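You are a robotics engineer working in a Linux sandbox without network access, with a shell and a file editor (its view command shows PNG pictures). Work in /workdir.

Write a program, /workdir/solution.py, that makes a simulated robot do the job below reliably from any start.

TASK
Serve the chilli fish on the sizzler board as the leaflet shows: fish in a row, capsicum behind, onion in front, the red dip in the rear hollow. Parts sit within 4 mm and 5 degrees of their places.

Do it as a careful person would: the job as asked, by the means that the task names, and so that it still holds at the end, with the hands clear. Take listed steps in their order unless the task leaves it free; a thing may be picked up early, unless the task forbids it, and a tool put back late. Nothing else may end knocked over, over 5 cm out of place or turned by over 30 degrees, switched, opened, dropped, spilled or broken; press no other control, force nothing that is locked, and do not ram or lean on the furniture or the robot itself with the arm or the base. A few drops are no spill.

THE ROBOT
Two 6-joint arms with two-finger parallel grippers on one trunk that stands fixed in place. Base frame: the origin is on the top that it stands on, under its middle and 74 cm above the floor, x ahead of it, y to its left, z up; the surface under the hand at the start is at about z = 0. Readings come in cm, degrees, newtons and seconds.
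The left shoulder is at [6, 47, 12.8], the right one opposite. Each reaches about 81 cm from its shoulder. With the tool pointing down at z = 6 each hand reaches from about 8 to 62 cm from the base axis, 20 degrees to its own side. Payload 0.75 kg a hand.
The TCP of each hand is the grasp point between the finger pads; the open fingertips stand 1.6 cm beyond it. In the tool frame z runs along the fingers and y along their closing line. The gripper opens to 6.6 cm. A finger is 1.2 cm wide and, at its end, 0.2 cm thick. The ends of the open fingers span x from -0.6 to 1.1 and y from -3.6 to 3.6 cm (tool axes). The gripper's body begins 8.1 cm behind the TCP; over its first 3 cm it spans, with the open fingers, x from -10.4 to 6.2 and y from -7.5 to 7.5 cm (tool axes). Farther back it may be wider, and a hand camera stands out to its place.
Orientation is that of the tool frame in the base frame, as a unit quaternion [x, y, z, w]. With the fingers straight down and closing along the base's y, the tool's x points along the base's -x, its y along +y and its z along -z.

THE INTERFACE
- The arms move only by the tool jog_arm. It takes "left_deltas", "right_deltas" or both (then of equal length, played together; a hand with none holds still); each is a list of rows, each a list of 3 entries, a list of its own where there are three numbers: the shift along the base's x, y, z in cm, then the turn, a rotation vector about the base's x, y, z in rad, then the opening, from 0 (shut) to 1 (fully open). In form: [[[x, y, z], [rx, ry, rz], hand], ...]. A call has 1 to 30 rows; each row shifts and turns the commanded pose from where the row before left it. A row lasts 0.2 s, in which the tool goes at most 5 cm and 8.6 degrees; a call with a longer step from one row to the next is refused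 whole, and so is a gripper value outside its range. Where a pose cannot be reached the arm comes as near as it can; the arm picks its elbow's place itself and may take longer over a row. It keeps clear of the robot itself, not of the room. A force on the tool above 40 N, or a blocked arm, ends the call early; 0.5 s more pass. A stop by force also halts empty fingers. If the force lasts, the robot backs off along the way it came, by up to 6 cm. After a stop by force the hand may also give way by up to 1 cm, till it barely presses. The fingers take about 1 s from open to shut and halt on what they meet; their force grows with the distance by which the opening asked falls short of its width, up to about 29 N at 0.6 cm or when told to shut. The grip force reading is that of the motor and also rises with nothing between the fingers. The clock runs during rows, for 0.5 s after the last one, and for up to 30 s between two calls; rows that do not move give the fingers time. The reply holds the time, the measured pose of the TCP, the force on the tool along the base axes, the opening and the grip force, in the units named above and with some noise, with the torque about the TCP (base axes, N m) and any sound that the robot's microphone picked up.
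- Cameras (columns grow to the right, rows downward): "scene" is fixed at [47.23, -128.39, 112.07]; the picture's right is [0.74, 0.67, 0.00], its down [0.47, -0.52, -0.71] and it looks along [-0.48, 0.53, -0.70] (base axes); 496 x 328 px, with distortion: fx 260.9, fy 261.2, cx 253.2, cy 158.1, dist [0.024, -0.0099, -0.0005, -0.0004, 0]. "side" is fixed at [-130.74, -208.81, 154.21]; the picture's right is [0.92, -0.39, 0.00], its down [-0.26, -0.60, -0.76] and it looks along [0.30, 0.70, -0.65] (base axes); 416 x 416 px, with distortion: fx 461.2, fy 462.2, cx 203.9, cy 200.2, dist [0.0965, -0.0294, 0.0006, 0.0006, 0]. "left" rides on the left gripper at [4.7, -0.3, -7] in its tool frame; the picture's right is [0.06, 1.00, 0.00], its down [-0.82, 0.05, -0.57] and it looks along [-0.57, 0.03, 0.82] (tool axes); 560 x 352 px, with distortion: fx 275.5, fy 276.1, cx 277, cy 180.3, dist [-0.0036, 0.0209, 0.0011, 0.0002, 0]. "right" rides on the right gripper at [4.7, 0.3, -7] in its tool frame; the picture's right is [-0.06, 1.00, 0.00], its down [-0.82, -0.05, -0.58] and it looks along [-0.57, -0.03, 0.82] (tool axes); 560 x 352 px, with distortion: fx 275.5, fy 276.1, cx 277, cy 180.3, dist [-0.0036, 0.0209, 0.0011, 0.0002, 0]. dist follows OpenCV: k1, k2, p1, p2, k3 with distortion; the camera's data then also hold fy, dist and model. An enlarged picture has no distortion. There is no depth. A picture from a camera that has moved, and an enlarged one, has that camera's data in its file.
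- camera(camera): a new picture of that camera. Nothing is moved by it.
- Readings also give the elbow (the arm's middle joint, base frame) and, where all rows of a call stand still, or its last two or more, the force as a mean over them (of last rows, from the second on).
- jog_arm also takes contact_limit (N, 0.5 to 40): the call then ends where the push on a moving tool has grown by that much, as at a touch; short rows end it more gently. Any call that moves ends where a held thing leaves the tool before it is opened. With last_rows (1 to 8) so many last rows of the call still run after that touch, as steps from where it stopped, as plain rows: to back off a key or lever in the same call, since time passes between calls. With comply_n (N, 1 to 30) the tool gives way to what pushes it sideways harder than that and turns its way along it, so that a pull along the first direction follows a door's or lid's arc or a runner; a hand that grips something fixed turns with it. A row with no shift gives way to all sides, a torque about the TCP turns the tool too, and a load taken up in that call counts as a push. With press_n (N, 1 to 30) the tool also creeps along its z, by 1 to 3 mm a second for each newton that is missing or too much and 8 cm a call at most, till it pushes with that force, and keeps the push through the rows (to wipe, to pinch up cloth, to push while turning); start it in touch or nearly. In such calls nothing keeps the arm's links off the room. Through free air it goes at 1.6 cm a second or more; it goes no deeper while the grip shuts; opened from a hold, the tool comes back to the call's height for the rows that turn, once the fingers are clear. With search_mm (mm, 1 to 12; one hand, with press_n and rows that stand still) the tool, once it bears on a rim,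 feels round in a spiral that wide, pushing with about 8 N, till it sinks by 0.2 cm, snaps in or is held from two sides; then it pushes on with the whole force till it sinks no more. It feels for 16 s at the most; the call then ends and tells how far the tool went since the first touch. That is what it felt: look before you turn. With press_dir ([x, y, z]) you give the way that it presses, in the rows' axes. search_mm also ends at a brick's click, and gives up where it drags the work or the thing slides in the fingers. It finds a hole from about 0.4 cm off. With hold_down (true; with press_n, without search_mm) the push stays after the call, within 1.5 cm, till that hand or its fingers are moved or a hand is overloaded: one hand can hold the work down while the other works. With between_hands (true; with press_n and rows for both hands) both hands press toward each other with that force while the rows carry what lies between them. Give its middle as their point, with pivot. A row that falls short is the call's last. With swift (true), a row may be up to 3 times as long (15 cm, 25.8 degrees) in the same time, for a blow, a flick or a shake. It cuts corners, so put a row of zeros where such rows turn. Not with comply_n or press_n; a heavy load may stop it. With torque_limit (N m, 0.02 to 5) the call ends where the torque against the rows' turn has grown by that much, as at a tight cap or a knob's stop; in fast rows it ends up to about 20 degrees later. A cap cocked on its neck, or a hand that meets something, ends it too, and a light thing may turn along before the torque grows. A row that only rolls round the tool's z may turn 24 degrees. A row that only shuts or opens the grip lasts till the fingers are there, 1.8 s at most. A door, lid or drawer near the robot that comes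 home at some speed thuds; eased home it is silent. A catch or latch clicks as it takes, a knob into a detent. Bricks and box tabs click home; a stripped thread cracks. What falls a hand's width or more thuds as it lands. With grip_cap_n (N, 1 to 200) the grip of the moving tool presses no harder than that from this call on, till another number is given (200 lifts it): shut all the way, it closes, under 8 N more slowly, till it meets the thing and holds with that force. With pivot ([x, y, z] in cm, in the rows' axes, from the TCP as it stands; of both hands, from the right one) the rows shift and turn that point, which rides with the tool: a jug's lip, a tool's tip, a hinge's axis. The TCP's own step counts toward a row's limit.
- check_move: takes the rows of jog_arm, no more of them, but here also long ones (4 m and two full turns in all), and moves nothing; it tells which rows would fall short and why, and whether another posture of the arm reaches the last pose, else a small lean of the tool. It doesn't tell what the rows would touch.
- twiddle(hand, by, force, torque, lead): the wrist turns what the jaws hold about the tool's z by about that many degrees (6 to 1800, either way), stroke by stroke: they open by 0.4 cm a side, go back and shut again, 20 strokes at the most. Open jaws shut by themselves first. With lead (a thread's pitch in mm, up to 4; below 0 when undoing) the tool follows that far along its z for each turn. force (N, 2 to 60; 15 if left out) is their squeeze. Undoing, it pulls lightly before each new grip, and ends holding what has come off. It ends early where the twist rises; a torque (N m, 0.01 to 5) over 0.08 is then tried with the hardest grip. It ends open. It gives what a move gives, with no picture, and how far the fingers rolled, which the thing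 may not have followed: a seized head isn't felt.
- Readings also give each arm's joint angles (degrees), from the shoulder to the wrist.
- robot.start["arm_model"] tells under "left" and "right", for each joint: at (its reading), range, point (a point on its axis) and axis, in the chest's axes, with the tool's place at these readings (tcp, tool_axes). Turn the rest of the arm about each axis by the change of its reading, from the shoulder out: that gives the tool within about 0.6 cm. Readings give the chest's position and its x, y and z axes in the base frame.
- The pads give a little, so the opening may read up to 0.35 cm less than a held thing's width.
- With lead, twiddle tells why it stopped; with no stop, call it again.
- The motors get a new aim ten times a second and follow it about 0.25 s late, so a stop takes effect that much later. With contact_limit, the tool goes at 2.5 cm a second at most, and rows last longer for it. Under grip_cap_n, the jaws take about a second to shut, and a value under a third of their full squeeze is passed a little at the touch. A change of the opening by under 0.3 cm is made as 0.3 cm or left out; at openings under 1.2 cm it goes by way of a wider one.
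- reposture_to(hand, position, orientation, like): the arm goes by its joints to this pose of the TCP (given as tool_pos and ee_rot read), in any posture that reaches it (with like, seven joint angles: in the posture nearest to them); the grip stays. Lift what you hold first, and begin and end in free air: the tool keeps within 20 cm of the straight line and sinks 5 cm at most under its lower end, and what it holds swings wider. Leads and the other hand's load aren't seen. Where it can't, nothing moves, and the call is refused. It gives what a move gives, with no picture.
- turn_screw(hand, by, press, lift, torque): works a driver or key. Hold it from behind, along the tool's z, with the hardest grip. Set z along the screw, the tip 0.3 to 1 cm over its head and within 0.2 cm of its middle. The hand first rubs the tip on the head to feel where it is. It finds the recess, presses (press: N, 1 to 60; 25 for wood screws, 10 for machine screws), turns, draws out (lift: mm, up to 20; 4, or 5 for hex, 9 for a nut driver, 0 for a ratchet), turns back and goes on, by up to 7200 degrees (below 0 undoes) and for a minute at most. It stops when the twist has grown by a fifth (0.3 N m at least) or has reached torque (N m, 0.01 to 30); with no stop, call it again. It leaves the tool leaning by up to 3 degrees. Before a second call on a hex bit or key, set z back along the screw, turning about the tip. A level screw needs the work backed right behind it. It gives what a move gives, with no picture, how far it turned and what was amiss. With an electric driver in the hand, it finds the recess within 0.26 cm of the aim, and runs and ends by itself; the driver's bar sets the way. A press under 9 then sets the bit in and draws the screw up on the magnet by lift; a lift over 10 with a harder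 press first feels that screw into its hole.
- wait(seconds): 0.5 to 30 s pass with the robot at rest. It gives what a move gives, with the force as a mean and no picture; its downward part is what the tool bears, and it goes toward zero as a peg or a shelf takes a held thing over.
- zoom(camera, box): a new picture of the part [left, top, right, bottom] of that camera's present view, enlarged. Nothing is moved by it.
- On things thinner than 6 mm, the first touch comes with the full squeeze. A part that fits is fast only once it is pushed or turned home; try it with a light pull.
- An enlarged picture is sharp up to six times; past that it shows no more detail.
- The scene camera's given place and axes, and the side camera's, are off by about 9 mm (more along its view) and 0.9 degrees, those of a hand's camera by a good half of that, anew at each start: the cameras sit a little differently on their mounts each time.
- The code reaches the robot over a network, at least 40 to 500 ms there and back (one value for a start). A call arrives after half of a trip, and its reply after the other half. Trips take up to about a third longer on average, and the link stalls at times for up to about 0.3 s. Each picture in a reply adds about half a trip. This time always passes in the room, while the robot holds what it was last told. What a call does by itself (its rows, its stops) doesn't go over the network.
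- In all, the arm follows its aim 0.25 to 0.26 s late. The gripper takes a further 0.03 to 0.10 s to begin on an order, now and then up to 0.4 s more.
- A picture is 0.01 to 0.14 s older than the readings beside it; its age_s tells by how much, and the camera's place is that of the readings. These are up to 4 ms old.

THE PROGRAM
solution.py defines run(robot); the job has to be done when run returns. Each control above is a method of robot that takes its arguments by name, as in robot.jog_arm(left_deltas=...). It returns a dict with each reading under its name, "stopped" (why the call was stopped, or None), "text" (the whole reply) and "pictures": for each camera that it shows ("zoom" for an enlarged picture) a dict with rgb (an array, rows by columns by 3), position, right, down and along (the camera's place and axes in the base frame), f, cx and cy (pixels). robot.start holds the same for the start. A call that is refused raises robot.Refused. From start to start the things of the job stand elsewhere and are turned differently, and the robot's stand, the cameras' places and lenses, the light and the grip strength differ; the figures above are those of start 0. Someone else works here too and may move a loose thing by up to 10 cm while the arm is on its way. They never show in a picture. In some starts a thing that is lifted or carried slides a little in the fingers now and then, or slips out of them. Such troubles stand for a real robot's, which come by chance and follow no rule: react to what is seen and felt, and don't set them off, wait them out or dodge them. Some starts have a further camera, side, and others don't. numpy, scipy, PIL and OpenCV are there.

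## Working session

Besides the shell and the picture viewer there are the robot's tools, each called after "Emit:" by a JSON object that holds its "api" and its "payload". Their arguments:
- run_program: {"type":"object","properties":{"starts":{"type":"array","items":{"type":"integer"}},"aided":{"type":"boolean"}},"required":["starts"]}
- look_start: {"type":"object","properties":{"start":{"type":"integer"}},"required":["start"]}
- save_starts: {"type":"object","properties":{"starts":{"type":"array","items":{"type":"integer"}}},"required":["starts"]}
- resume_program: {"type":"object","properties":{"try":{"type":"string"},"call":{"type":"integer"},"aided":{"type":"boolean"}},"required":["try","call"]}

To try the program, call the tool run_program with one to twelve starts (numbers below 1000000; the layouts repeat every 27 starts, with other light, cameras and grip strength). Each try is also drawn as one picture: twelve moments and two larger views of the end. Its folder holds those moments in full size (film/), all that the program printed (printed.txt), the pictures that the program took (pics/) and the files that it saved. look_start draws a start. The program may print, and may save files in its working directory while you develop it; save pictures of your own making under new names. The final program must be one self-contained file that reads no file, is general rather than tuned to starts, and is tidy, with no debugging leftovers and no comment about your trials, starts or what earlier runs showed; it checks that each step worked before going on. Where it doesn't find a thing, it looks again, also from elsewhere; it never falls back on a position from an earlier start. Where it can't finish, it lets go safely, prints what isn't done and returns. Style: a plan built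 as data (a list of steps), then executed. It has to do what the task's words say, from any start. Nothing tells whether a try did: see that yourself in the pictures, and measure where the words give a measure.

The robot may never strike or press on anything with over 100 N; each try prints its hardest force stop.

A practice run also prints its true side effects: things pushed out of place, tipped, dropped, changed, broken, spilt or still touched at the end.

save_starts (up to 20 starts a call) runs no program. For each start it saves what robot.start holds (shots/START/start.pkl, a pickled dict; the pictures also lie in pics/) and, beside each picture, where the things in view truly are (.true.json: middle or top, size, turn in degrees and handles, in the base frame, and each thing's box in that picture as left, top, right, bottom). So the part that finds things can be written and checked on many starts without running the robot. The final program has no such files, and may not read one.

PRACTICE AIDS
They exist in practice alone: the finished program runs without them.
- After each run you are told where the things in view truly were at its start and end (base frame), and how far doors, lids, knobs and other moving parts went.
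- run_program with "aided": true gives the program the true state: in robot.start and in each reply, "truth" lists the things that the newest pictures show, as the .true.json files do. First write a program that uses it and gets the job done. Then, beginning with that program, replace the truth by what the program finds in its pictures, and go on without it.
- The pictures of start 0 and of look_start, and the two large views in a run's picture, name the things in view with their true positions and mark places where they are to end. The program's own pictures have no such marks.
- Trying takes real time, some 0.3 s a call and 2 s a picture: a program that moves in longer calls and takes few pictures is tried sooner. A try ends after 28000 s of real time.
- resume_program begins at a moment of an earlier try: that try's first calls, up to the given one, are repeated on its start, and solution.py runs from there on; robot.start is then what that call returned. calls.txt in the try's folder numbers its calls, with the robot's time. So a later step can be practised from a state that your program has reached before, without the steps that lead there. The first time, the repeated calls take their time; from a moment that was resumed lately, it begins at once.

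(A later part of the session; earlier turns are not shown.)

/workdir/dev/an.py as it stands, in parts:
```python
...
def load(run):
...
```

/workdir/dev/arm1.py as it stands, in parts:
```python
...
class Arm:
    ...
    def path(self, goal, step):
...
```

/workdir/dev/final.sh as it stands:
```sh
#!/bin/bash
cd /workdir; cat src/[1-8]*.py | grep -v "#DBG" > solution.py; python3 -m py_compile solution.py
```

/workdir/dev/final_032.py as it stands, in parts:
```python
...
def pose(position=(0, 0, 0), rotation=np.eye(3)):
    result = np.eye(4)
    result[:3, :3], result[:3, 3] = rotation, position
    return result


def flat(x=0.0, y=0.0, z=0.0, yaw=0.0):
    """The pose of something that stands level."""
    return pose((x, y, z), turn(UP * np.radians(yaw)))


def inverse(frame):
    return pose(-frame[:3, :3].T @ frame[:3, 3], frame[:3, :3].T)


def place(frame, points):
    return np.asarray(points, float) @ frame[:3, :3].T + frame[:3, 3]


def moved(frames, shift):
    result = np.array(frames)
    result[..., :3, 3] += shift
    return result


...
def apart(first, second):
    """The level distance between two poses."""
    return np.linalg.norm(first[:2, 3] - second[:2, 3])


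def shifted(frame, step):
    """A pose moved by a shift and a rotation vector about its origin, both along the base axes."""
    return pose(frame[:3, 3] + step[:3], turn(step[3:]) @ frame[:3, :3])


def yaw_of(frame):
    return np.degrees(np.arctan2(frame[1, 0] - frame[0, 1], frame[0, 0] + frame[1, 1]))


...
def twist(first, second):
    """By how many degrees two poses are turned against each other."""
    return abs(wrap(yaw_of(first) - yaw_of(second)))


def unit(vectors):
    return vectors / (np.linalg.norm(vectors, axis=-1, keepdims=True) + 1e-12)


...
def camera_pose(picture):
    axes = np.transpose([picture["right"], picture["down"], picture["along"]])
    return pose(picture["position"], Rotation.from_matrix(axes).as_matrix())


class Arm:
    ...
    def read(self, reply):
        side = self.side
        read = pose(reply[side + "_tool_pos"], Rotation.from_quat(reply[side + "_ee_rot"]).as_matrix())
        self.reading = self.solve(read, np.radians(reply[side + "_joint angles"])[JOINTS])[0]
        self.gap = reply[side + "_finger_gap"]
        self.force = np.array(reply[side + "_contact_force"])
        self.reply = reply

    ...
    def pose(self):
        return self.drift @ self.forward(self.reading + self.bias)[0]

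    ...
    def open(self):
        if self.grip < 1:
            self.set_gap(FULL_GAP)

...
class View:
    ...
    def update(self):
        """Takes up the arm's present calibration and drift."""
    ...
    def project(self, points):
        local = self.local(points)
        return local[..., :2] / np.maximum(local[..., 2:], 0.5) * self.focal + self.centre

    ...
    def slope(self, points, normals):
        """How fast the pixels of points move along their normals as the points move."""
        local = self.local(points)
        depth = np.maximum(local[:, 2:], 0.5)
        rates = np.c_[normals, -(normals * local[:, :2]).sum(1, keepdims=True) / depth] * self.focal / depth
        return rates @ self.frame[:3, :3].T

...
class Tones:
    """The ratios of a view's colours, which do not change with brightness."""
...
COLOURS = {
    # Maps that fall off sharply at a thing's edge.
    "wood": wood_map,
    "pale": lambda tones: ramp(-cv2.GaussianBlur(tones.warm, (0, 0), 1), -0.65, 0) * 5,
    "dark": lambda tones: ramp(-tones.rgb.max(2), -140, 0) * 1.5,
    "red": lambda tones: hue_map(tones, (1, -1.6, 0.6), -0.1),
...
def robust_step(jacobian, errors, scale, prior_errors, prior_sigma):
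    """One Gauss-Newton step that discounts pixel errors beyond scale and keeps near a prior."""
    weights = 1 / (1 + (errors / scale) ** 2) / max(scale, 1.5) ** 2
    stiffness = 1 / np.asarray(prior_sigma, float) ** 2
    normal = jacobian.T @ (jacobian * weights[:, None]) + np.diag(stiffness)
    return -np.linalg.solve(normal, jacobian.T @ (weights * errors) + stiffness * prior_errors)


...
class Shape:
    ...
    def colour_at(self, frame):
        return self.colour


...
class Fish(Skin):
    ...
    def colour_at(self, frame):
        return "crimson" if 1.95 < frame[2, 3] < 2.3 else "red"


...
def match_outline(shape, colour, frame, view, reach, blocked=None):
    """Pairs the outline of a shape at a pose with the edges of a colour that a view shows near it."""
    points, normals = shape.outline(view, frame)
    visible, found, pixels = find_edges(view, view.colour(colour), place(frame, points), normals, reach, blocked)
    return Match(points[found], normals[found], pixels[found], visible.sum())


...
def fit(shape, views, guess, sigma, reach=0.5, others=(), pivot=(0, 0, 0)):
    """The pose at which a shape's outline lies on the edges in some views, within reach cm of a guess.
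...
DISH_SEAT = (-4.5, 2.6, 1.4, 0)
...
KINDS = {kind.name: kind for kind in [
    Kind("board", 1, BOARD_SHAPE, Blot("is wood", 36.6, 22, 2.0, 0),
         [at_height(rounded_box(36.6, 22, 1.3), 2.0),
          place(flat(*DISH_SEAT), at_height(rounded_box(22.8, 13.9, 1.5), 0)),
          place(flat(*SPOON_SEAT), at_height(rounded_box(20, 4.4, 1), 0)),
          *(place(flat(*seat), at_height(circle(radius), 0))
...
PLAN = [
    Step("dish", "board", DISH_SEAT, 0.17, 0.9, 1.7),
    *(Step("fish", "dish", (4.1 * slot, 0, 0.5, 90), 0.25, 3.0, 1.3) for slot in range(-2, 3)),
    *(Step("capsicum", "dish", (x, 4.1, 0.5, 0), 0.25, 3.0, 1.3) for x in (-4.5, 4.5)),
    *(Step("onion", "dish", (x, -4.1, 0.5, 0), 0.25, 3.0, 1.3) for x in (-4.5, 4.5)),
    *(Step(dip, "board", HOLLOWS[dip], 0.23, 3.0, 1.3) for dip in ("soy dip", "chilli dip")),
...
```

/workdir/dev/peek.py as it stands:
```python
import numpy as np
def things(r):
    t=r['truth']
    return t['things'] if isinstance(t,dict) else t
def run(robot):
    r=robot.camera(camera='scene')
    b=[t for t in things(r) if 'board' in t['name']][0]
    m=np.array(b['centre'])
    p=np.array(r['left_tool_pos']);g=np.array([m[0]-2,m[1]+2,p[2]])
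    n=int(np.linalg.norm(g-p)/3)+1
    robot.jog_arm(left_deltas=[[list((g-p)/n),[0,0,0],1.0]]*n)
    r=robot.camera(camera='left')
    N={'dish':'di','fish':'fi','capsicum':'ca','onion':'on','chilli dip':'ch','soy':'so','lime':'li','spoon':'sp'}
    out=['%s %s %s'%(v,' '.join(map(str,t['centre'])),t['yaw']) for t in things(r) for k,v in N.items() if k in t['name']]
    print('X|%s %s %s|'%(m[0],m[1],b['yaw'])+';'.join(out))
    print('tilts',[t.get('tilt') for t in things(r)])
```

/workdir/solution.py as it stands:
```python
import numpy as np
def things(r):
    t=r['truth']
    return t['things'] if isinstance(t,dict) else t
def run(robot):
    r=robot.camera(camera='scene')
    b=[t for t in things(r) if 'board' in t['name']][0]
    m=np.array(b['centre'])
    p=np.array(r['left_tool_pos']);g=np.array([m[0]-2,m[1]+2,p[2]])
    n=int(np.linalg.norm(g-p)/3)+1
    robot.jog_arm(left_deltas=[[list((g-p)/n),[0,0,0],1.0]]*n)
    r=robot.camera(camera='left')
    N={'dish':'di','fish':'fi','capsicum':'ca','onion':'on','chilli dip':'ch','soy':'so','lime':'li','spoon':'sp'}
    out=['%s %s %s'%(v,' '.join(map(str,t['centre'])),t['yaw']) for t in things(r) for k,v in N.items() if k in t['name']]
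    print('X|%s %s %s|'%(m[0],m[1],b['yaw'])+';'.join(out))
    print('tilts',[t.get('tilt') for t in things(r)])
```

Emit:
{"api": "resume_program", "payload": {"try": "032_start1104", "call": 874, "aided": true}}

```text
start 1104: the program crashed; ended at 1545 s after 1 calls; force stops 0; side effects: none; picture: runs/033_start1104/film.png
truly, at the start (base frame, cm): wooden sizzler board middle [33.9, 12.9, 1.0], turned -92.0 degrees; black sizzler dish middle [37.5, 50.1, 1.4], turned 0.0 degrees; glazed chilli fish piece middle [27.0, -13.3, 1.6], turned -10.0 degrees; glazed chilli fish piece middle [27.2, -19.7, 1.6], turned 15.0 degrees; glazed chilli fish piece middle [27.0, -26.3, 1.6], turned -20.0 degrees; glazed chilli fish piece middle [33.9, -16.1, 1.6], turned -116.0 degrees; glazed chilli fish piece middle [32.7, -34.4, 1.2], turned -36.0 degrees; capsicum chunk middle [41.0, -13.0, 1.3], turned -75.0 degrees; capsicum chunk middle [41.0, -19.5, 1.3], turned -100.0 degrees; red onion chunk middle [47.5, -13.0, 1.3], turned -75.0 degrees; red onion chunk middle [47.5, -19.5, 1.3], turned -100.0 degrees; glass of chilli dip middle [47.3, 38.6, 2.1], turned -90.0 degrees; glass of soy dip middle [38.3, 38.6, 2.1], turned -90.0 degrees; lime half middle [29.0, 38.6, 1.5], turned -90.0 degrees; black handled serving spoon middle [42.0, -28.3, 1.1], turned -180.0 degrees; white food tray middle [37.5, -20.5, 0.7], turned -90.0 degrees
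truly, at the end (base frame, cm): wooden sizzler board middle [33.9, 12.8, 1.0], turned -92.0 degrees; black sizzler dish middle [36.7, 17.2, 2.4], turned -92.0 degrees; glazed chilli fish piece middle [36.9, 25.3, 3.1], turned -4.0 degrees; glazed chilli fish piece middle [36.5, 17.2, 3.1], turned -2.0 degrees; glazed chilli fish piece middle [36.4, 13.1, 3.1], turned -2.0 degrees; glazed chilli fish piece middle [36.7, 21.2, 3.1], turned -2.0 degrees; glazed chilli fish piece middle [36.5, 9.1, 3.1], turned -2.0 degrees; glass of chilli dip middle [40.3, -1.3, 3.1], turned -124.0 degrees; glass of soy dip middle [33.2, -1.1, 3.1], turned 69.0 degrees; lime half middle [26.4, -0.8, 2.5], turned -102.0 degrees; black handled serving spoon middle [26.4, 17.8, 2.1], turned -92.0 degrees; yellow napkin middle [36.1, -46.0, 0.6], its own corners [[28.7, -45.8, 0.1], [18.4, -55.4, 0.2], [37.1, -39.7, 0.2], [55.5, -39.3, 0.9]], 54% lying open; grey serving tray middle [37.5, 46.5, 0.7], turned -90.0 degrees; white food tray middle [37.5, -20.5, 0.7], turned -90.0 degrees
Traceback (most recent call last):
  File "solution.py", line 9, in run
    p=np.array(r['left_tool_pos']);g=np.array([m[0]-2,m[1]+2,p[2]])
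               ~^^^^^^^^^^^^^^^^^
KeyError: 'left_tool_pos'
```

```bash
cd /workdir; ls -d runs/033*; cat runs/033*/printed.txt; cat runs/033*/printed.txt | python3 dev/chk.py
```

```text
runs/033_start1104
Traceback (most recent call last):
  File "solution.py", line 9, in run
    p=np.array(r['left_tool_pos']);g=np.array([m[0]-2,m[1]+2,p[2]])
               ~^^^^^^^^^^^^^^^^^
KeyError: 'left_tool_pos'
```

```bash
cd /workdir && sed -i "s/np.array(r\['left_tool_pos'\])/np.array(robot.start['left_tool_pos'])/" dev/peek.py && cp dev/peek.py solution.py; ls runs/032_start1107/pics | wc -l; ls runs/032_start1107/pics | tail -8; cat runs/032_start1107/pics/$(ls runs/032_start1107/pics | grep json | tail -1); cat dev/fine.py | head -30
```

```text
592
992_left.json
992_left.png
994_left.json
994_left.png
997_left.json
997_left.png
999_left.json
999_left.png
{"position": [27.78, 0.8, 16.33], "right": [-0.507, 0.8619, -0.0025], "down": [0.8004, 0.472, 0.3695], "along": [0.3196, 0.1853, -0.9293], "f": 275.5, "cx": 277.0, "cy": 180.3, "fy": 276.1, "dist": [-0.0036, 0.0209, 0.0011, 0.0002, 0], "model": "radial", "age_s": 0.025}"""true board pose refined within its rounding interval, by the parts that were measured against the board's own edges"""
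import sys,re,glob,numpy as np,itertools
np.set_printoptions(precision=2,suppress=True,linewidth=200)
def R(a): a=np.radians(a);return np.array([[np.cos(a),-np.sin(a)],[np.sin(a),np.cos(a)]])
SE={'di':[(-4.5,2.6)],'ch':[(13.8,6.8)],'so':[(13.8,-.2)],'li':[(13.8,-7)],'sp':[(-4.8,-7.8)],'fi':[(4.1*k-4.5,2.6) for k in range(-2,3)],'ca':[(x-4.5,6.7) for x in(-4.5,4.5)],'on':[(x-4.5,-1.5) for x in(-4.5,4.5)]}
import pickle
rng=np.random.default_rng(0)
for line in open(sys.argv[1]):
    s,b,r=line.split('|');b=np.array(b.split(),float);run=glob.glob('runs/%s_start%s'%(sys.argv[2],s))[0];N=open(run+'/notes.txt').read()
    F=pickle.load(open(run+'/fits.pkl','rb'));B=[f for f in F if f['kind']=='board'][-1]['guess'];by=np.degrees(np.arctan2(B[1,0],B[0,0]))
    last=N[N.rfind('ROUND'):];M=[(m[0][:2],R(-by)@(np.array(m[2].split(),float)[:2]-B[:2,3])) for m in re.findall(r'measure (\D+) (\S+) \d+ (?:\S+) \[(.*?)\]',last) if float(m[1])>.6]
    T=[(t.split()[0],np.array(t.split()[1:3],float)) for t in r.split(';')]
    S=b+rng.uniform(-1,1,(4000,3))*[.05,.05,.5];w=np.zeros(len(S));E=[];names=[]
    for n,v in T:
        p=np.array([R(-q[2])@(v-q[:2]) for q in S]);seat=min(SE[n],key=lambda q:np.linalg.norm(p[0]-q));E.append(np.linalg.norm(p+rng.uniform(-.05,.05,p.shape)-seat,axis=1));names.append(n)
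        if n in('di','ch','so','li','sp'):
            m=[x for k,x in M if k==n][0];w-=.5*(((p-m)/.07)**2).sum(1)
    w=np.exp(w-w.max());w/=w.sum();E=np.array(E);k=(E@w).argmax()
    print(s,'board',w@S,'worst',names[k],'%.2f'%(E@w)[k],'P(any>0.4) %.2f'%((E.max(0)>.4)@w))
```

Emit:
{"api": "resume_program", "payload": {"try": "032_start1104", "call": 874, "aided": true}}

```text
start 1104: the program ran to its end; ended at 1547 s after 3 calls; force stops 0; side effects: none; picture: runs/034_start1104/film.png
truly, at the start (base frame, cm): wooden sizzler board middle [33.9, 12.9, 1.0], turned -92.0 degrees; black sizzler dish middle [37.5, 50.1, 1.4], turned 0.0 degrees; glazed chilli fish piece middle [27.0, -13.3, 1.6], turned -10.0 degrees; glazed chilli fish piece middle [27.2, -19.7, 1.6], turned 15.0 degrees; glazed chilli fish piece middle [27.0, -26.3, 1.6], turned -20.0 degrees; glazed chilli fish piece middle [33.9, -16.1, 1.6], turned -116.0 degrees; glazed chilli fish piece middle [32.7, -34.4, 1.2], turned -36.0 degrees; capsicum chunk middle [41.0, -13.0, 1.3], turned -75.0 degrees; capsicum chunk middle [41.0, -19.5, 1.3], turned -100.0 degrees; red onion chunk middle [47.5, -13.0, 1.3], turned -75.0 degrees; red onion chunk middle [47.5, -19.5, 1.3], turned -100.0 degrees; glass of chilli dip middle [47.3, 38.6, 2.1], turned -90.0 degrees; glass of soy dip middle [38.3, 38.6, 2.1], turned -90.0 degrees; lime half middle [29.0, 38.6, 1.5], turned -90.0 degrees; black handled serving spoon middle [42.0, -28.3, 1.1], turned -180.0 degrees; white food tray middle [37.5, -20.5, 0.7], turned -90.0 degrees
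truly, at the end (base frame, cm): wooden sizzler board middle [33.9, 12.8, 1.0], turned -92.0 degrees; black sizzler dish middle [36.7, 17.2, 2.4], turned -92.0 degrees; glazed chilli fish piece middle [36.9, 25.3, 3.1], turned -4.0 degrees; glazed chilli fish piece middle [36.5, 17.2, 3.1], turned -2.0 degrees; glazed chilli fish piece middle [36.4, 13.1, 3.1], turned -2.0 degrees; glazed chilli fish piece middle [36.7, 21.2, 3.1], turned -2.0 degrees; glazed chilli fish piece middle [36.5, 9.1, 3.1], turned -2.0 degrees; capsicum chunk middle [40.9, 21.6, 2.8], turned -92.0 degrees; capsicum chunk middle [40.6, 12.6, 2.8], turned -92.0 degrees; red onion chunk middle [32.9, 21.7, 2.8], turned -92.0 degrees; red onion chunk middle [32.3, 12.8, 2.8], turned -93.0 degrees; glass of chilli dip middle [40.3, -1.3, 3.1], turned -124.0 degrees; glass of soy dip middle [33.2, -1.1, 3.1], turned 69.0 degrees; lime half middle [26.4, -0.8, 2.5], turned -102.0 degrees; black handled serving spoon middle [26.4, 17.8, 2.1], turned -92.0 degrees; yellow napkin middle [36.1, -46.0, 0.6], its own corners [[28.7, -45.8, 0.1], [18.4, -55.4, 0.2], [37.1, -39.7, 0.2], [55.5, -39.3, 0.9]], 54% lying open
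X|33.9 12.8 -92.0|di 36.7 17.2 2.4 -92.0;fi 36.9 25.3 3.1 -4.0;fi 36.5 17.2 3.1 -2.0;fi 36.4 13.1 3.1 -2.0;fi 36.7 21.2 3.1 -2.0;fi 36.5 9.1 3.1 -2.0;ca 40.9 21.6 2.8 -92.0;ca 40.6 12.6 2.8 -92.0;on 32.9 21.7 2.8 -92.0;on 32.3 12.8 2.8 -93.0;ch 40.3 -1.3 3.1 -124.0;so 33.2 -1.1 3.1 69.0;li 26.4 -0.8 2.5 -102.0;sp 26.4 17.8 2.1 -92.0
tilts [0, 0, 0, 0, 0, 0, 0, 0, 0, 0, 0, 0, 0, 0, 0, None]
```

```bash
cd /workdir && dev/final.sh && cmp solution.py dev/final_032.py && echo restored; cat runs/034*/printed.txt; cat runs/034*/printed.txt | python3 dev/chk.py
```

```text
restored
X|33.9 12.8 -92.0|di 36.7 17.2 2.4 -92.0;fi 36.9 25.3 3.1 -4.0;fi 36.5 17.2 3.1 -2.0;fi 36.4 13.1 3.1 -2.0;fi 36.7 21.2 3.1 -2.0;fi 36.5 9.1 3.1 -2.0;ca 40.9 21.6 2.8 -92.0;ca 40.6 12.6 2.8 -92.0;on 32.9 21.7 2.8 -92.0;on 32.3 12.8 2.8 -93.0;ch 40.3 -1.3 3.1 -124.0;so 33.2 -1.1 3.1 69.0;li 26.4 -0.8 2.5 -102.0;sp 26.4 17.8 2.1 -92.0
tilts [0, 0, 0, 0, 0, 0, 0, 0, 0, 0, 0, 0, 0, 0, 0, None]
X n=14 worst 0.24 cm 2 deg dz 0.0 : di 0.05/0, fi 0.13/2, fi 0.20/0, fi 0.16/0, fi 0.17/0, fi 0.16/0, ca 0.07/0, ca 0.06/0, on 0.24/0, on 0.15/1, ch 0.11/0, so 0.12/0, li 0.06/0, sp 0.15/0
```

```bash
cd /workdir && cat src/45_sight.py | grep -v DBG | head -120; grep -n "KINDS\b" src/55_kinds.py | head; sed -n '/^KINDS/,/^}/p' src/55_kinds.py | head -40; sed -n '/def sight/,/def standing/p' src/60_scene.py | head -60
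```

```text
# ------------------------------------------------------------------ finding and measuring

Match = collections.namedtuple("Match", "points normals pixels expected")
Fit = collections.namedtuple("Fit", "frame share count doubt")


def match_outline(shape, colour, frame, view, reach, blocked=None):
    """Pairs the outline of a shape at a pose with the edges of a colour that a view shows near it."""
    points, normals = shape.outline(view, frame)
    visible, found, pixels = find_edges(view, view.colour(colour), place(frame, points), normals, reach, blocked)
    return Match(points[found], normals[found], pixels[found], visible.sum())


def cover(view, clouds):
    """The pixels behind the fingers and behind other things, which are given as convex clouds of points."""
    mask = np.zeros(view.hidden.shape, np.uint8)
    for cloud in clouds:
        if view.local(cloud)[:, 2].mean() > 2:
            cv2.fillConvexPoly(mask, cv2.convexHull(np.int32(np.clip(view.project(cloud), -20000, 20000))), 1)
    return np.maximum(view.hidden, cv2.dilate(mask, np.ones((5, 5), np.uint8)))


def fit(shape, views, guess, sigma, reach=0.5, others=(), pivot=(0, 0, 0)):
    """The pose at which a shape's outline lies on the edges in some views, within reach cm of a guess.

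    sigma tells how far the guess may be off at the shape's pivot: three shifts and three turns (rad).
    The result also tells what share of the outline in view fits, how many of its points are in view,
    and by how many cm a pixel's error could move the pivot sideways.
    """
    frame, about, fringe, colour = guess, pose(pivot), shape.fringe, shape.colour_at(guess)
    scales = [view.focal / np.linalg.norm(view.eye - place(guess, pivot)) for view in views]
    covers = [cover(view, others) for view in views]
    for width in (reach, reach, reach / 2, min(reach / 3, 0.2), 0.12):
        reaches = [max(3, round(width * scale)) for scale in scales]
        matches = [match_outline(shape, colour, frame, *sight) for sight in zip(views, reaches, covers)]
        for _ in range(2):
            blocks, errors = [], []
            for view, match in zip(views, matches):
                points = place(frame, match.points)
                slope = view.slope(points, match.normals)
                blocks.append(np.c_[slope, np.cross(points - place(frame, pivot), slope), np.ones(len(points))])
                errors.append(((view.project(points) - match.pixels) * match.normals).sum(1) + fringe)
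            errors = np.concatenate(errors)
            prior = np.r_[offset(guess @ about, frame @ about), fringe - shape.fringe]
            step = robust_step(np.vstack(blocks), errors, max(reaches) / 3, prior, [*sigma, 0.4])
            frame, fringe = shifted(frame @ about, step[:6]) @ inverse(about), fringe + step[6]
    fitting = np.exp(-0.5 * (errors / max(1.3, 0.06 * max(scales))) ** 2)
    jacobian = np.vstack(blocks) * fitting[:, None]
    spread = np.linalg.inv(jacobian.T @ jacobian + np.diag(np.r_[sigma, 0.4] ** -2))[:2, :2]
    count = sum(match.expected for match in matches)
    return Fit(frame, fitting.sum() / max(count, 20), count, np.linalg.norm(spread, 2) ** 0.5)


def best(fits, enough):
    """Goes through fits till the share is enough. A later one is preferred only if it is clearly better."""
    found = None
    for other in fits:
        if found is None or other.share > found.share + 0.07:
            found = other
        if found.share > enough:
            break
    return found


class Trace(Shape):
    """The outline of a thing just as one view showed it. It holds for later views from the same side."""

    def __init__(self, shape, view, frame, others):
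        self.colour = shape.colour_at(frame)
        match = match_outline(shape, self.colour, frame, view, 4, cover(view, others))
        rays = at_height((match.pixels - view.centre) / view.focal, 1)
        self.points = place(inverse(frame) @ view.frame, rays * view.local(place(frame, match.points))[:, 2:])
        self.normals = match.normals

    def outline(self, view, frame):
        return self.points, self.normals


def edge_strength(shape, views, frame):
    """How clearly an outline shows as an edge, whether the inside is the darker or the lighter."""
    strengths = [0.0]
    for view in views:
        points, normals = shape.outline(view, frame)
        points = place(frame, points)
        steps = np.arange(-4, 4.1)[:, None] * view.focal / np.linalg.norm(view.eye - frame[:3, 3]) / 12
        lines = view.project(points)[:, None] + steps * normals[:, None]
        strengths += list(np.abs(np.diff(sample(view.colour(shape.colour), lines))).max(1)[view.sees(points)])
    return np.percentile(strengths, 35)


class Overhead:
    """A map of one colour seen from above, pieced together from views."""
    cell = 0.4
    grid = np.stack(np.broadcast_arrays(*np.meshgrid(np.arange(8, 62, cell), np.arange(-72, 76, cell)), 0.0), -1)

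    def __init__(self, views, colour, heights):
        points = self.grid + np.asarray(heights)[..., None] * UP
        total, self.seen = np.zeros(points.shape[:2]), np.zeros(points.shape[:2])
        for view in views:
            pixels = view.project(points)
            steep = np.clip(unit(view.eye - points)[..., 2] - 0.45, 0, 1)
            weight = (sample(view.hidden, pixels, 1) < 0.5) * steep ** 4
            total += weight * sample(view.colour(colour), pixels)
            self.seen += weight
        self.value = total / (self.seen + 1e-12)

    def find(self, length, width, yaws, count, border=1.1):
        """The level poses at which the colour best fills a box and not its border, each with its score up to 1."""
        votes = np.float32(np.where(self.seen > 1e-7, 2 * self.value - 1, 0 if length > 15 else -1))
        half = int((np.hypot(length, width) / 2 + border) / self.cell) + 2
        grid = np.stack(np.meshgrid(*[np.arange(-half, half + 1) * self.cell] * 2), -1)
        radius, scores = min(length / 2, width / 2, 2.5), []
        for yaw in yaws:
            local = np.abs(grid @ flat(yaw=yaw)[:2, :2]) - [length / 2 - radius, width / 2 - radius]
            beyond = np.linalg.norm(np.maximum(local, 0), axis=-1) + np.minimum(local.max(-1), 0) - radius
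            inside, outside = (beyond < 0) & (beyond > -3), (beyond > border / 3) & (beyond < border * 4 / 3)
            kernel = np.float32(inside / inside.sum() - outside / outside.sum()) / 2
            scores.append(cv2.filter2D(votes, -1, kernel, borderType=cv2.BORDER_CONSTANT))
        best, turns, found = np.max(scores, 0), np.argmax(scores, 0), []
        for _ in range(count):
161:KINDS = {kind.name: kind for kind in [
KINDS = {kind.name: kind for kind in [
    Kind("board", 1, BOARD_SHAPE, Blot("is wood", 36.6, 22, 2.0, 0),
         [at_height(rounded_box(36.6, 22, 1.3), 2.0),
          place(flat(*DISH_SEAT), at_height(rounded_box(22.8, 13.9, 1.5), 0)),
          place(flat(*SPOON_SEAT), at_height(rounded_box(20, 4.4, 1), 0)),
          *(place(flat(*seat), at_height(circle(radius), 0))
            for seat, radius in zip(HOLLOWS.values(), (2.3, 2.3, 1.8)))],
         bears=True, turns=2),
    Kind("tray", 2, Patch(rounded_box(24, 30, 1.6), 1.3, "pale"), Blot("is tray", 24, 30, 1.0, 0),
         [at_height(rounded_box(24, 30, 1.6), 1.3), at_height(rounded_box(23.3, 29.3, 1.3), 0.4)], bears=True, turns=2),
    Kind("dish", 1, Leaf(LEAF_EDGE, 0.45, "leaf"), Blot("is leaf", 18.8, 10.2, 0.45, 0),
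         [at_height(rounded_box(26.6, 4.4, 0.5), 2.0), at_height(rounded_box(23.4, 14.5, 2), 2.0),
          at_height(rounded_box(21.7, 12.8, 1.4), 0.45)],
         [grip for wall in (1, -1) for roll, cost in ((18, 0), (10, 3), (2, 7))
          for grip in pinches((0, 6.75 * wall, 1.3), 0, 0.7, {0.55: 0}, cost, -roll * wall, range(-35, 36, 5))],
         force=200, bears=True, brush=0.45, rubs=[(0, 0), (0, -0.45), (0, 0.4)], drop=0.25, sway=27),
    dip("chilli", Dip(2.62, "bright red", -0.45)),
    dip("soy", Dip(2.79, "dark", 0.2)),
    chunk("capsicum", "green", -0.5),
    chunk("onion", "purple", -0.3),
    fish(),
    lime(),
    spoon(),
]}


    def sight(self, thing, view, enough=-1, reach=0.7):
        """Fits a standing thing in a view where it was last seen; if not enough of it fits, a little to any side."""
        kind, others = thing.kind, self.in_front(thing)
        sigma = (0.6, 0.6, 0.12, 0.01, 0.01, 0.2 if kind.turns == 1 else 0.001)
        shifts = at_height(np.r_[[[0, 0]], circle(0.9, 6)[:6]], 0)
        return best((fit(kind.shape, [view], moved(thing.frame, shift), sigma, reach, others, kind.middle)
                     for shift in shifts), enough)


def nearest(views, spot, count=3):
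    """The views that show a spot from nearest and most steeply."""
    def merit(view):
        ring = spot + at_height(circle(2.5, 8), 0)
        return view.sees(ring).mean() ** 2 * unit(view.eye - spot)[2] ** 3 / np.linalg.norm(view.eye - spot)
    return sorted(views, key=merit)[-count:]
```

```bash
cd /workdir && cat > dev/hid.py <<'EOF'
"""pieces missing from the end list, measured in the last pictures against neighbours whose true places are known"""
import sys,json,glob,os,numpy as np,cv2
from PIL import Image
S={};exec(open('dev/final_032.py').read(),S);globals().update({k:v for k,v in S.items() if not k.startswith('__')})
NM={'di':'dish','fi':'fish','ca':'capsicum','on':'onion','ch':'chilli dip','so':'soy dip','li':'lime','sp':'spoon'}
class V(View):
    def __init__(s,path):
        p=json.load(open(path[:-3]+'json'));rgb=np.array(Image.open(path).convert('RGB'))
        s.focal,s.centre=p['f'],np.array([p['cx'],p['cy']]);s.size=rgb.shape[1::-1]
        L,I=(np.array([[s.focal,0,p['cx']],[0,fy,p['cy']],[0,0,1]]) for fy in(p['fy'],p['f']))
        s.pixels=cv2.remap(rgb,*cv2.initUndistortRectifyMap(L,np.array(p['dist'],float),None,I,s.size,cv2.CV_32FC1),cv2.INTER_LINEAR)
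        s.frame=camera_pose(p);s.maps={};s.hidden=np.zeros(s.size[::-1],np.uint8);s.cache={}
    def colour(s,n):
        if n not in s.cache: s.cache[n]=np.float32(COLOURS[n](Tones(s)))
        return s.cache[n]
def settle(v,known,widths):
    for w in widths:
        c=np.mean([f[:3,3] for k,f in known],0);r=max(3,round(w*v.focal/np.linalg.norm(v.eye-c)))
        M=[(k,f,match_outline(k.shape,k.shape.colour_at(f),f,v,r)) for k,f in known]
        for _ in range(2):
            J,E=[],[]
            for k,f,m in M:
                p=place(f,m.points);sl=v.slope(p,m.normals);J.append(np.c_[sl,np.cross(p-c,sl)]);E.append(((v.project(p)-m.pixels)*m.normals).sum(1)+k.shape.fringe)
            E=np.concatenate(E);st=robust_step(np.vstack(J),E,r/3,np.zeros(6),[1,1,1,.05,.05,.05])
            v.frame=inverse(shifted(pose(c),st)@pose(-c))@v.frame
    return np.exp(-.5*(E/1.3)**2).sum(),sum(m.expected for _,_,m in M)
def do(line,run):
    s,b,r=line.split('|');b=np.array(b.split(),float);B=flat(b[0],b[1],0,b[2])
    T=[(KINDS[NM[t.split()[0]]],np.array(t.split()[1:],float)) for t in r.split(';')]
    T=[(k,flat(*v)@pose(-k.middle)) for k,v in T];D=[f for k,f in T if k.name=='dish'][0]
    known=[(k,f) for k,f in T if k.name in('fish','capsicum','onion','dish')]
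    want=[st for st in PLAN if st.on=='dish' and not any(k.name==st.what and apart(f,D@flat(*st.seat))<1.5 for k,f in T)]
    if not want: return
    P=sorted(glob.glob('runs/%s_start%s/pics/*_[lr]*t.png'%(run,s)),key=lambda p:int(os.path.basename(p).split('_')[0]))[-26:]
    R={st:[] for st in want}
    for p in P:
        v=V(p);f0=v.frame.copy();best_=None
        seen=[st for st in want if unit(v.eye-(D@flat(*st.seat))[:3,3])[2]>.8 and np.abs(v.project((D@flat(*st.seat))[:3,3])-[280,130]).max()<130]
        if not seen: continue
        for dx in(-1.6,0,1.6):
            for dy in(-1.6,0,1.6):
                v.frame=moved(f0,[dx,dy,0]);sc,n=settle(v,known,(1,1,.6,.3,.2,.12))
                if best_ is None or sc>best_[0]: best_=sc,n,v.frame.copy()
        v.frame=best_[2]
        if best_[0]<.5*best_[1]: continue
        for st in seen:
            k=KINDS[st.what];g=D@flat(*st.seat)
            fo=fit(k.shape,[v],g,(.6,.6,.01,.01,.01,.2),.6,[place(f,kk.cloud) for kk,f in known if kk.name!='dish'],k.middle)
            if fo.share>.7: R[st].append([*fo.frame[:2,3],yaw_of(fo.frame)])
    for st,r in R.items():
        if not r: print(s,st.what,st.seat,'no view');continue
        m=np.median(r,0);f=flat(m[0],m[1],0,m[2]);G=[D@flat(*st.seat),B@flat(*DISH_SEAT)@flat(*st.seat)]
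        print(s,st.what,'at %.2f %.2f yaw %.1f'%tuple(m),'views %d spread %.2f'%(len(r),np.std(r,0)[:2].max()),'off by dish %.2f by board %.2f, %.1f deg'%(apart(f,G[0]),apart(f,G[1]),max(twist(f,g) for g in G)),flush=True)
if __name__=='__main__':
    for line in open(sys.argv[1]):
        if '|' in line: do(line.strip(),sys.argv[2])
EOF
time python3 dev/hid.py dev/t032.txt 032
```

```text
1104 capsicum at 40.86 21.60 yaw -91.9 views 5 spread 0.07 off by dish 0.11 by board 0.07, 0.1 deg
1104 capsicum at 40.47 12.66 yaw -92.6 views 7 spread 0.09 off by dish 0.20 by board 0.16, 0.6 deg
1104 onion at 32.90 21.62 yaw -91.3 views 4 spread 0.19 off by dish 0.26 by board 0.29, 0.7 deg
1106 capsicum at 43.35 22.58 yaw -89.7 views 5 spread 0.07 off by dish 0.29 by board 0.17, 0.7 deg
1106 capsicum at 43.47 13.87 yaw -90.1 views 6 spread 0.09 off by dish 0.00 by board 0.17, 1.1 deg
1106 onion at 35.18 22.55 yaw -88.3 views 5 spread 0.20 off by dish 0.19 by board 0.14, 0.7 deg
1107 capsicum at 43.12 23.57 yaw -90.5 views 6 spread 0.06 off by dish 0.13 by board 0.15, 0.5 deg
1107 capsicum at 43.01 14.83 yaw -91.3 views 6 spread 0.09 off by dish 0.16 by board 0.23, 1.3 deg
1107 onion at 35.20 23.73 yaw -89.4 views 5 spread 0.25 off by dish 0.30 by board 0.21, 0.6 deg
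1108 capsicum at 40.62 11.86 yaw -92.5 views 8 spread 0.21 off by dish 0.10 by board 0.22, 0.5 deg
1108 onion at 32.51 12.16 yaw -91.0 views 5 spread 0.15 off by dish 0.10 by board 0.19, 1.0 deg
1110 capsicum at 43.11 16.81 yaw -89.6 views 4 spread 0.13 off by dish 0.22 by board 0.21, 0.4 deg
1110 onion at 35.06 16.69 yaw -88.8 views 4 spread 0.12 off by dish 0.04 by board 0.21, 1.2 deg
real	0m25.756s
user	0m25.258s
sys	0m0.403s
```

```bash
cd /workdir && cat > dev/hid2.py <<'EOF'
"""a part against the board's own edges in the last pictures: hid2.py FILE RUN START name"""
import sys;sys.path.insert(0,'dev')
from hid import *
line=[l for l in open(sys.argv[1]) if l.startswith(sys.argv[3]+'|')][0].strip()
s,b,r=line.split('|');b=np.array(b.split(),float);B=flat(b[0],b[1],0,b[2]);KB=KINDS['board']
T=[(KINDS[NM[t.split()[0]]],np.array(t.split()[1:],float)) for t in r.split(';')]
T=[(k,flat(*v)@pose(-k.middle)) for k,v in T];k0,f0=[(k,f) for k,f in T if k.name==sys.argv[4]][0]
P=sorted(glob.glob('runs/%s_start%s/pics/*_[lr]*t.png'%(sys.argv[2],s)),key=lambda p:int(os.path.basename(p).split('_')[0]))[-22:]
Y=[]
for p in P:
    v=V(p);g=v.frame.copy();bs=None
    for dx in(-1.6,0,1.6):
        for dy in(-1.6,0,1.6):
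            v.frame=moved(g,[dx,dy,0]);sc,n=settle(v,T,(1,1,.6,.3,.2,.12))
            if bs is None or sc>bs[0]: bs=sc,n,v.frame.copy()
    v.frame=bs[2]
    if bs[0]<.5*bs[1]: continue
    fb=fit(KB.shape,[v],B,(.3,.3,.01,.002,.002,.02),.4,[place(f,k.cloud) for k,f in T],inverse(B)[:3,:3]@(f0[:3,3]-B[:3,3]))
    q=place(inverse(fb.frame),place(f0,k0.middle))
    print(os.path.basename(p),'parts fit %.2f'%(bs[0]/bs[1]),'board %.2f n %d doubt %.2f'%fb[1:],'%.2f %.2f yaw %.2f'%(*fb.frame[:2,3],yaw_of(fb.frame)),'part in board %.2f %.2f'%tuple(q[:2]))
EOF
python3 dev/hid2.py dev/t032.txt 032 1109 lime
```

```text
848_left.png parts fit 0.57 board 0.52 n 161 doubt 0.05 35.35 7.43 yaw -92.95 part in board 13.91 -7.15
852_left.png parts fit 0.53 board 0.26 n 63 doubt 0.30 35.73 7.27 yaw -93.95 part in board 13.91 -7.29
854_left.png parts fit 0.51 board 0.52 n 56 doubt 0.30 35.21 7.41 yaw -93.09 part in board 13.91 -6.97
874_left.png parts fit 0.71 board 0.03 n 47 doubt 0.30 35.60 7.42 yaw -92.98 part in board 13.92 -7.38
878_right.png parts fit 0.93 board 0.93 n 54 doubt 0.03 35.57 7.86 yaw -93.90 part in board 14.48 -7.10
880_right.png parts fit 0.87 board 0.13 n 29 doubt 0.30 35.17 7.44 yaw -92.86 part in board 13.91 -6.99
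885_left.png parts fit 0.52 board 0.73 n 94 doubt 0.07 35.47 7.32 yaw -93.47 part in board 13.88 -7.14
```

```bash
cd /workdir && cmp solution.py dev/final_032.py && echo same
```

```text
same
```

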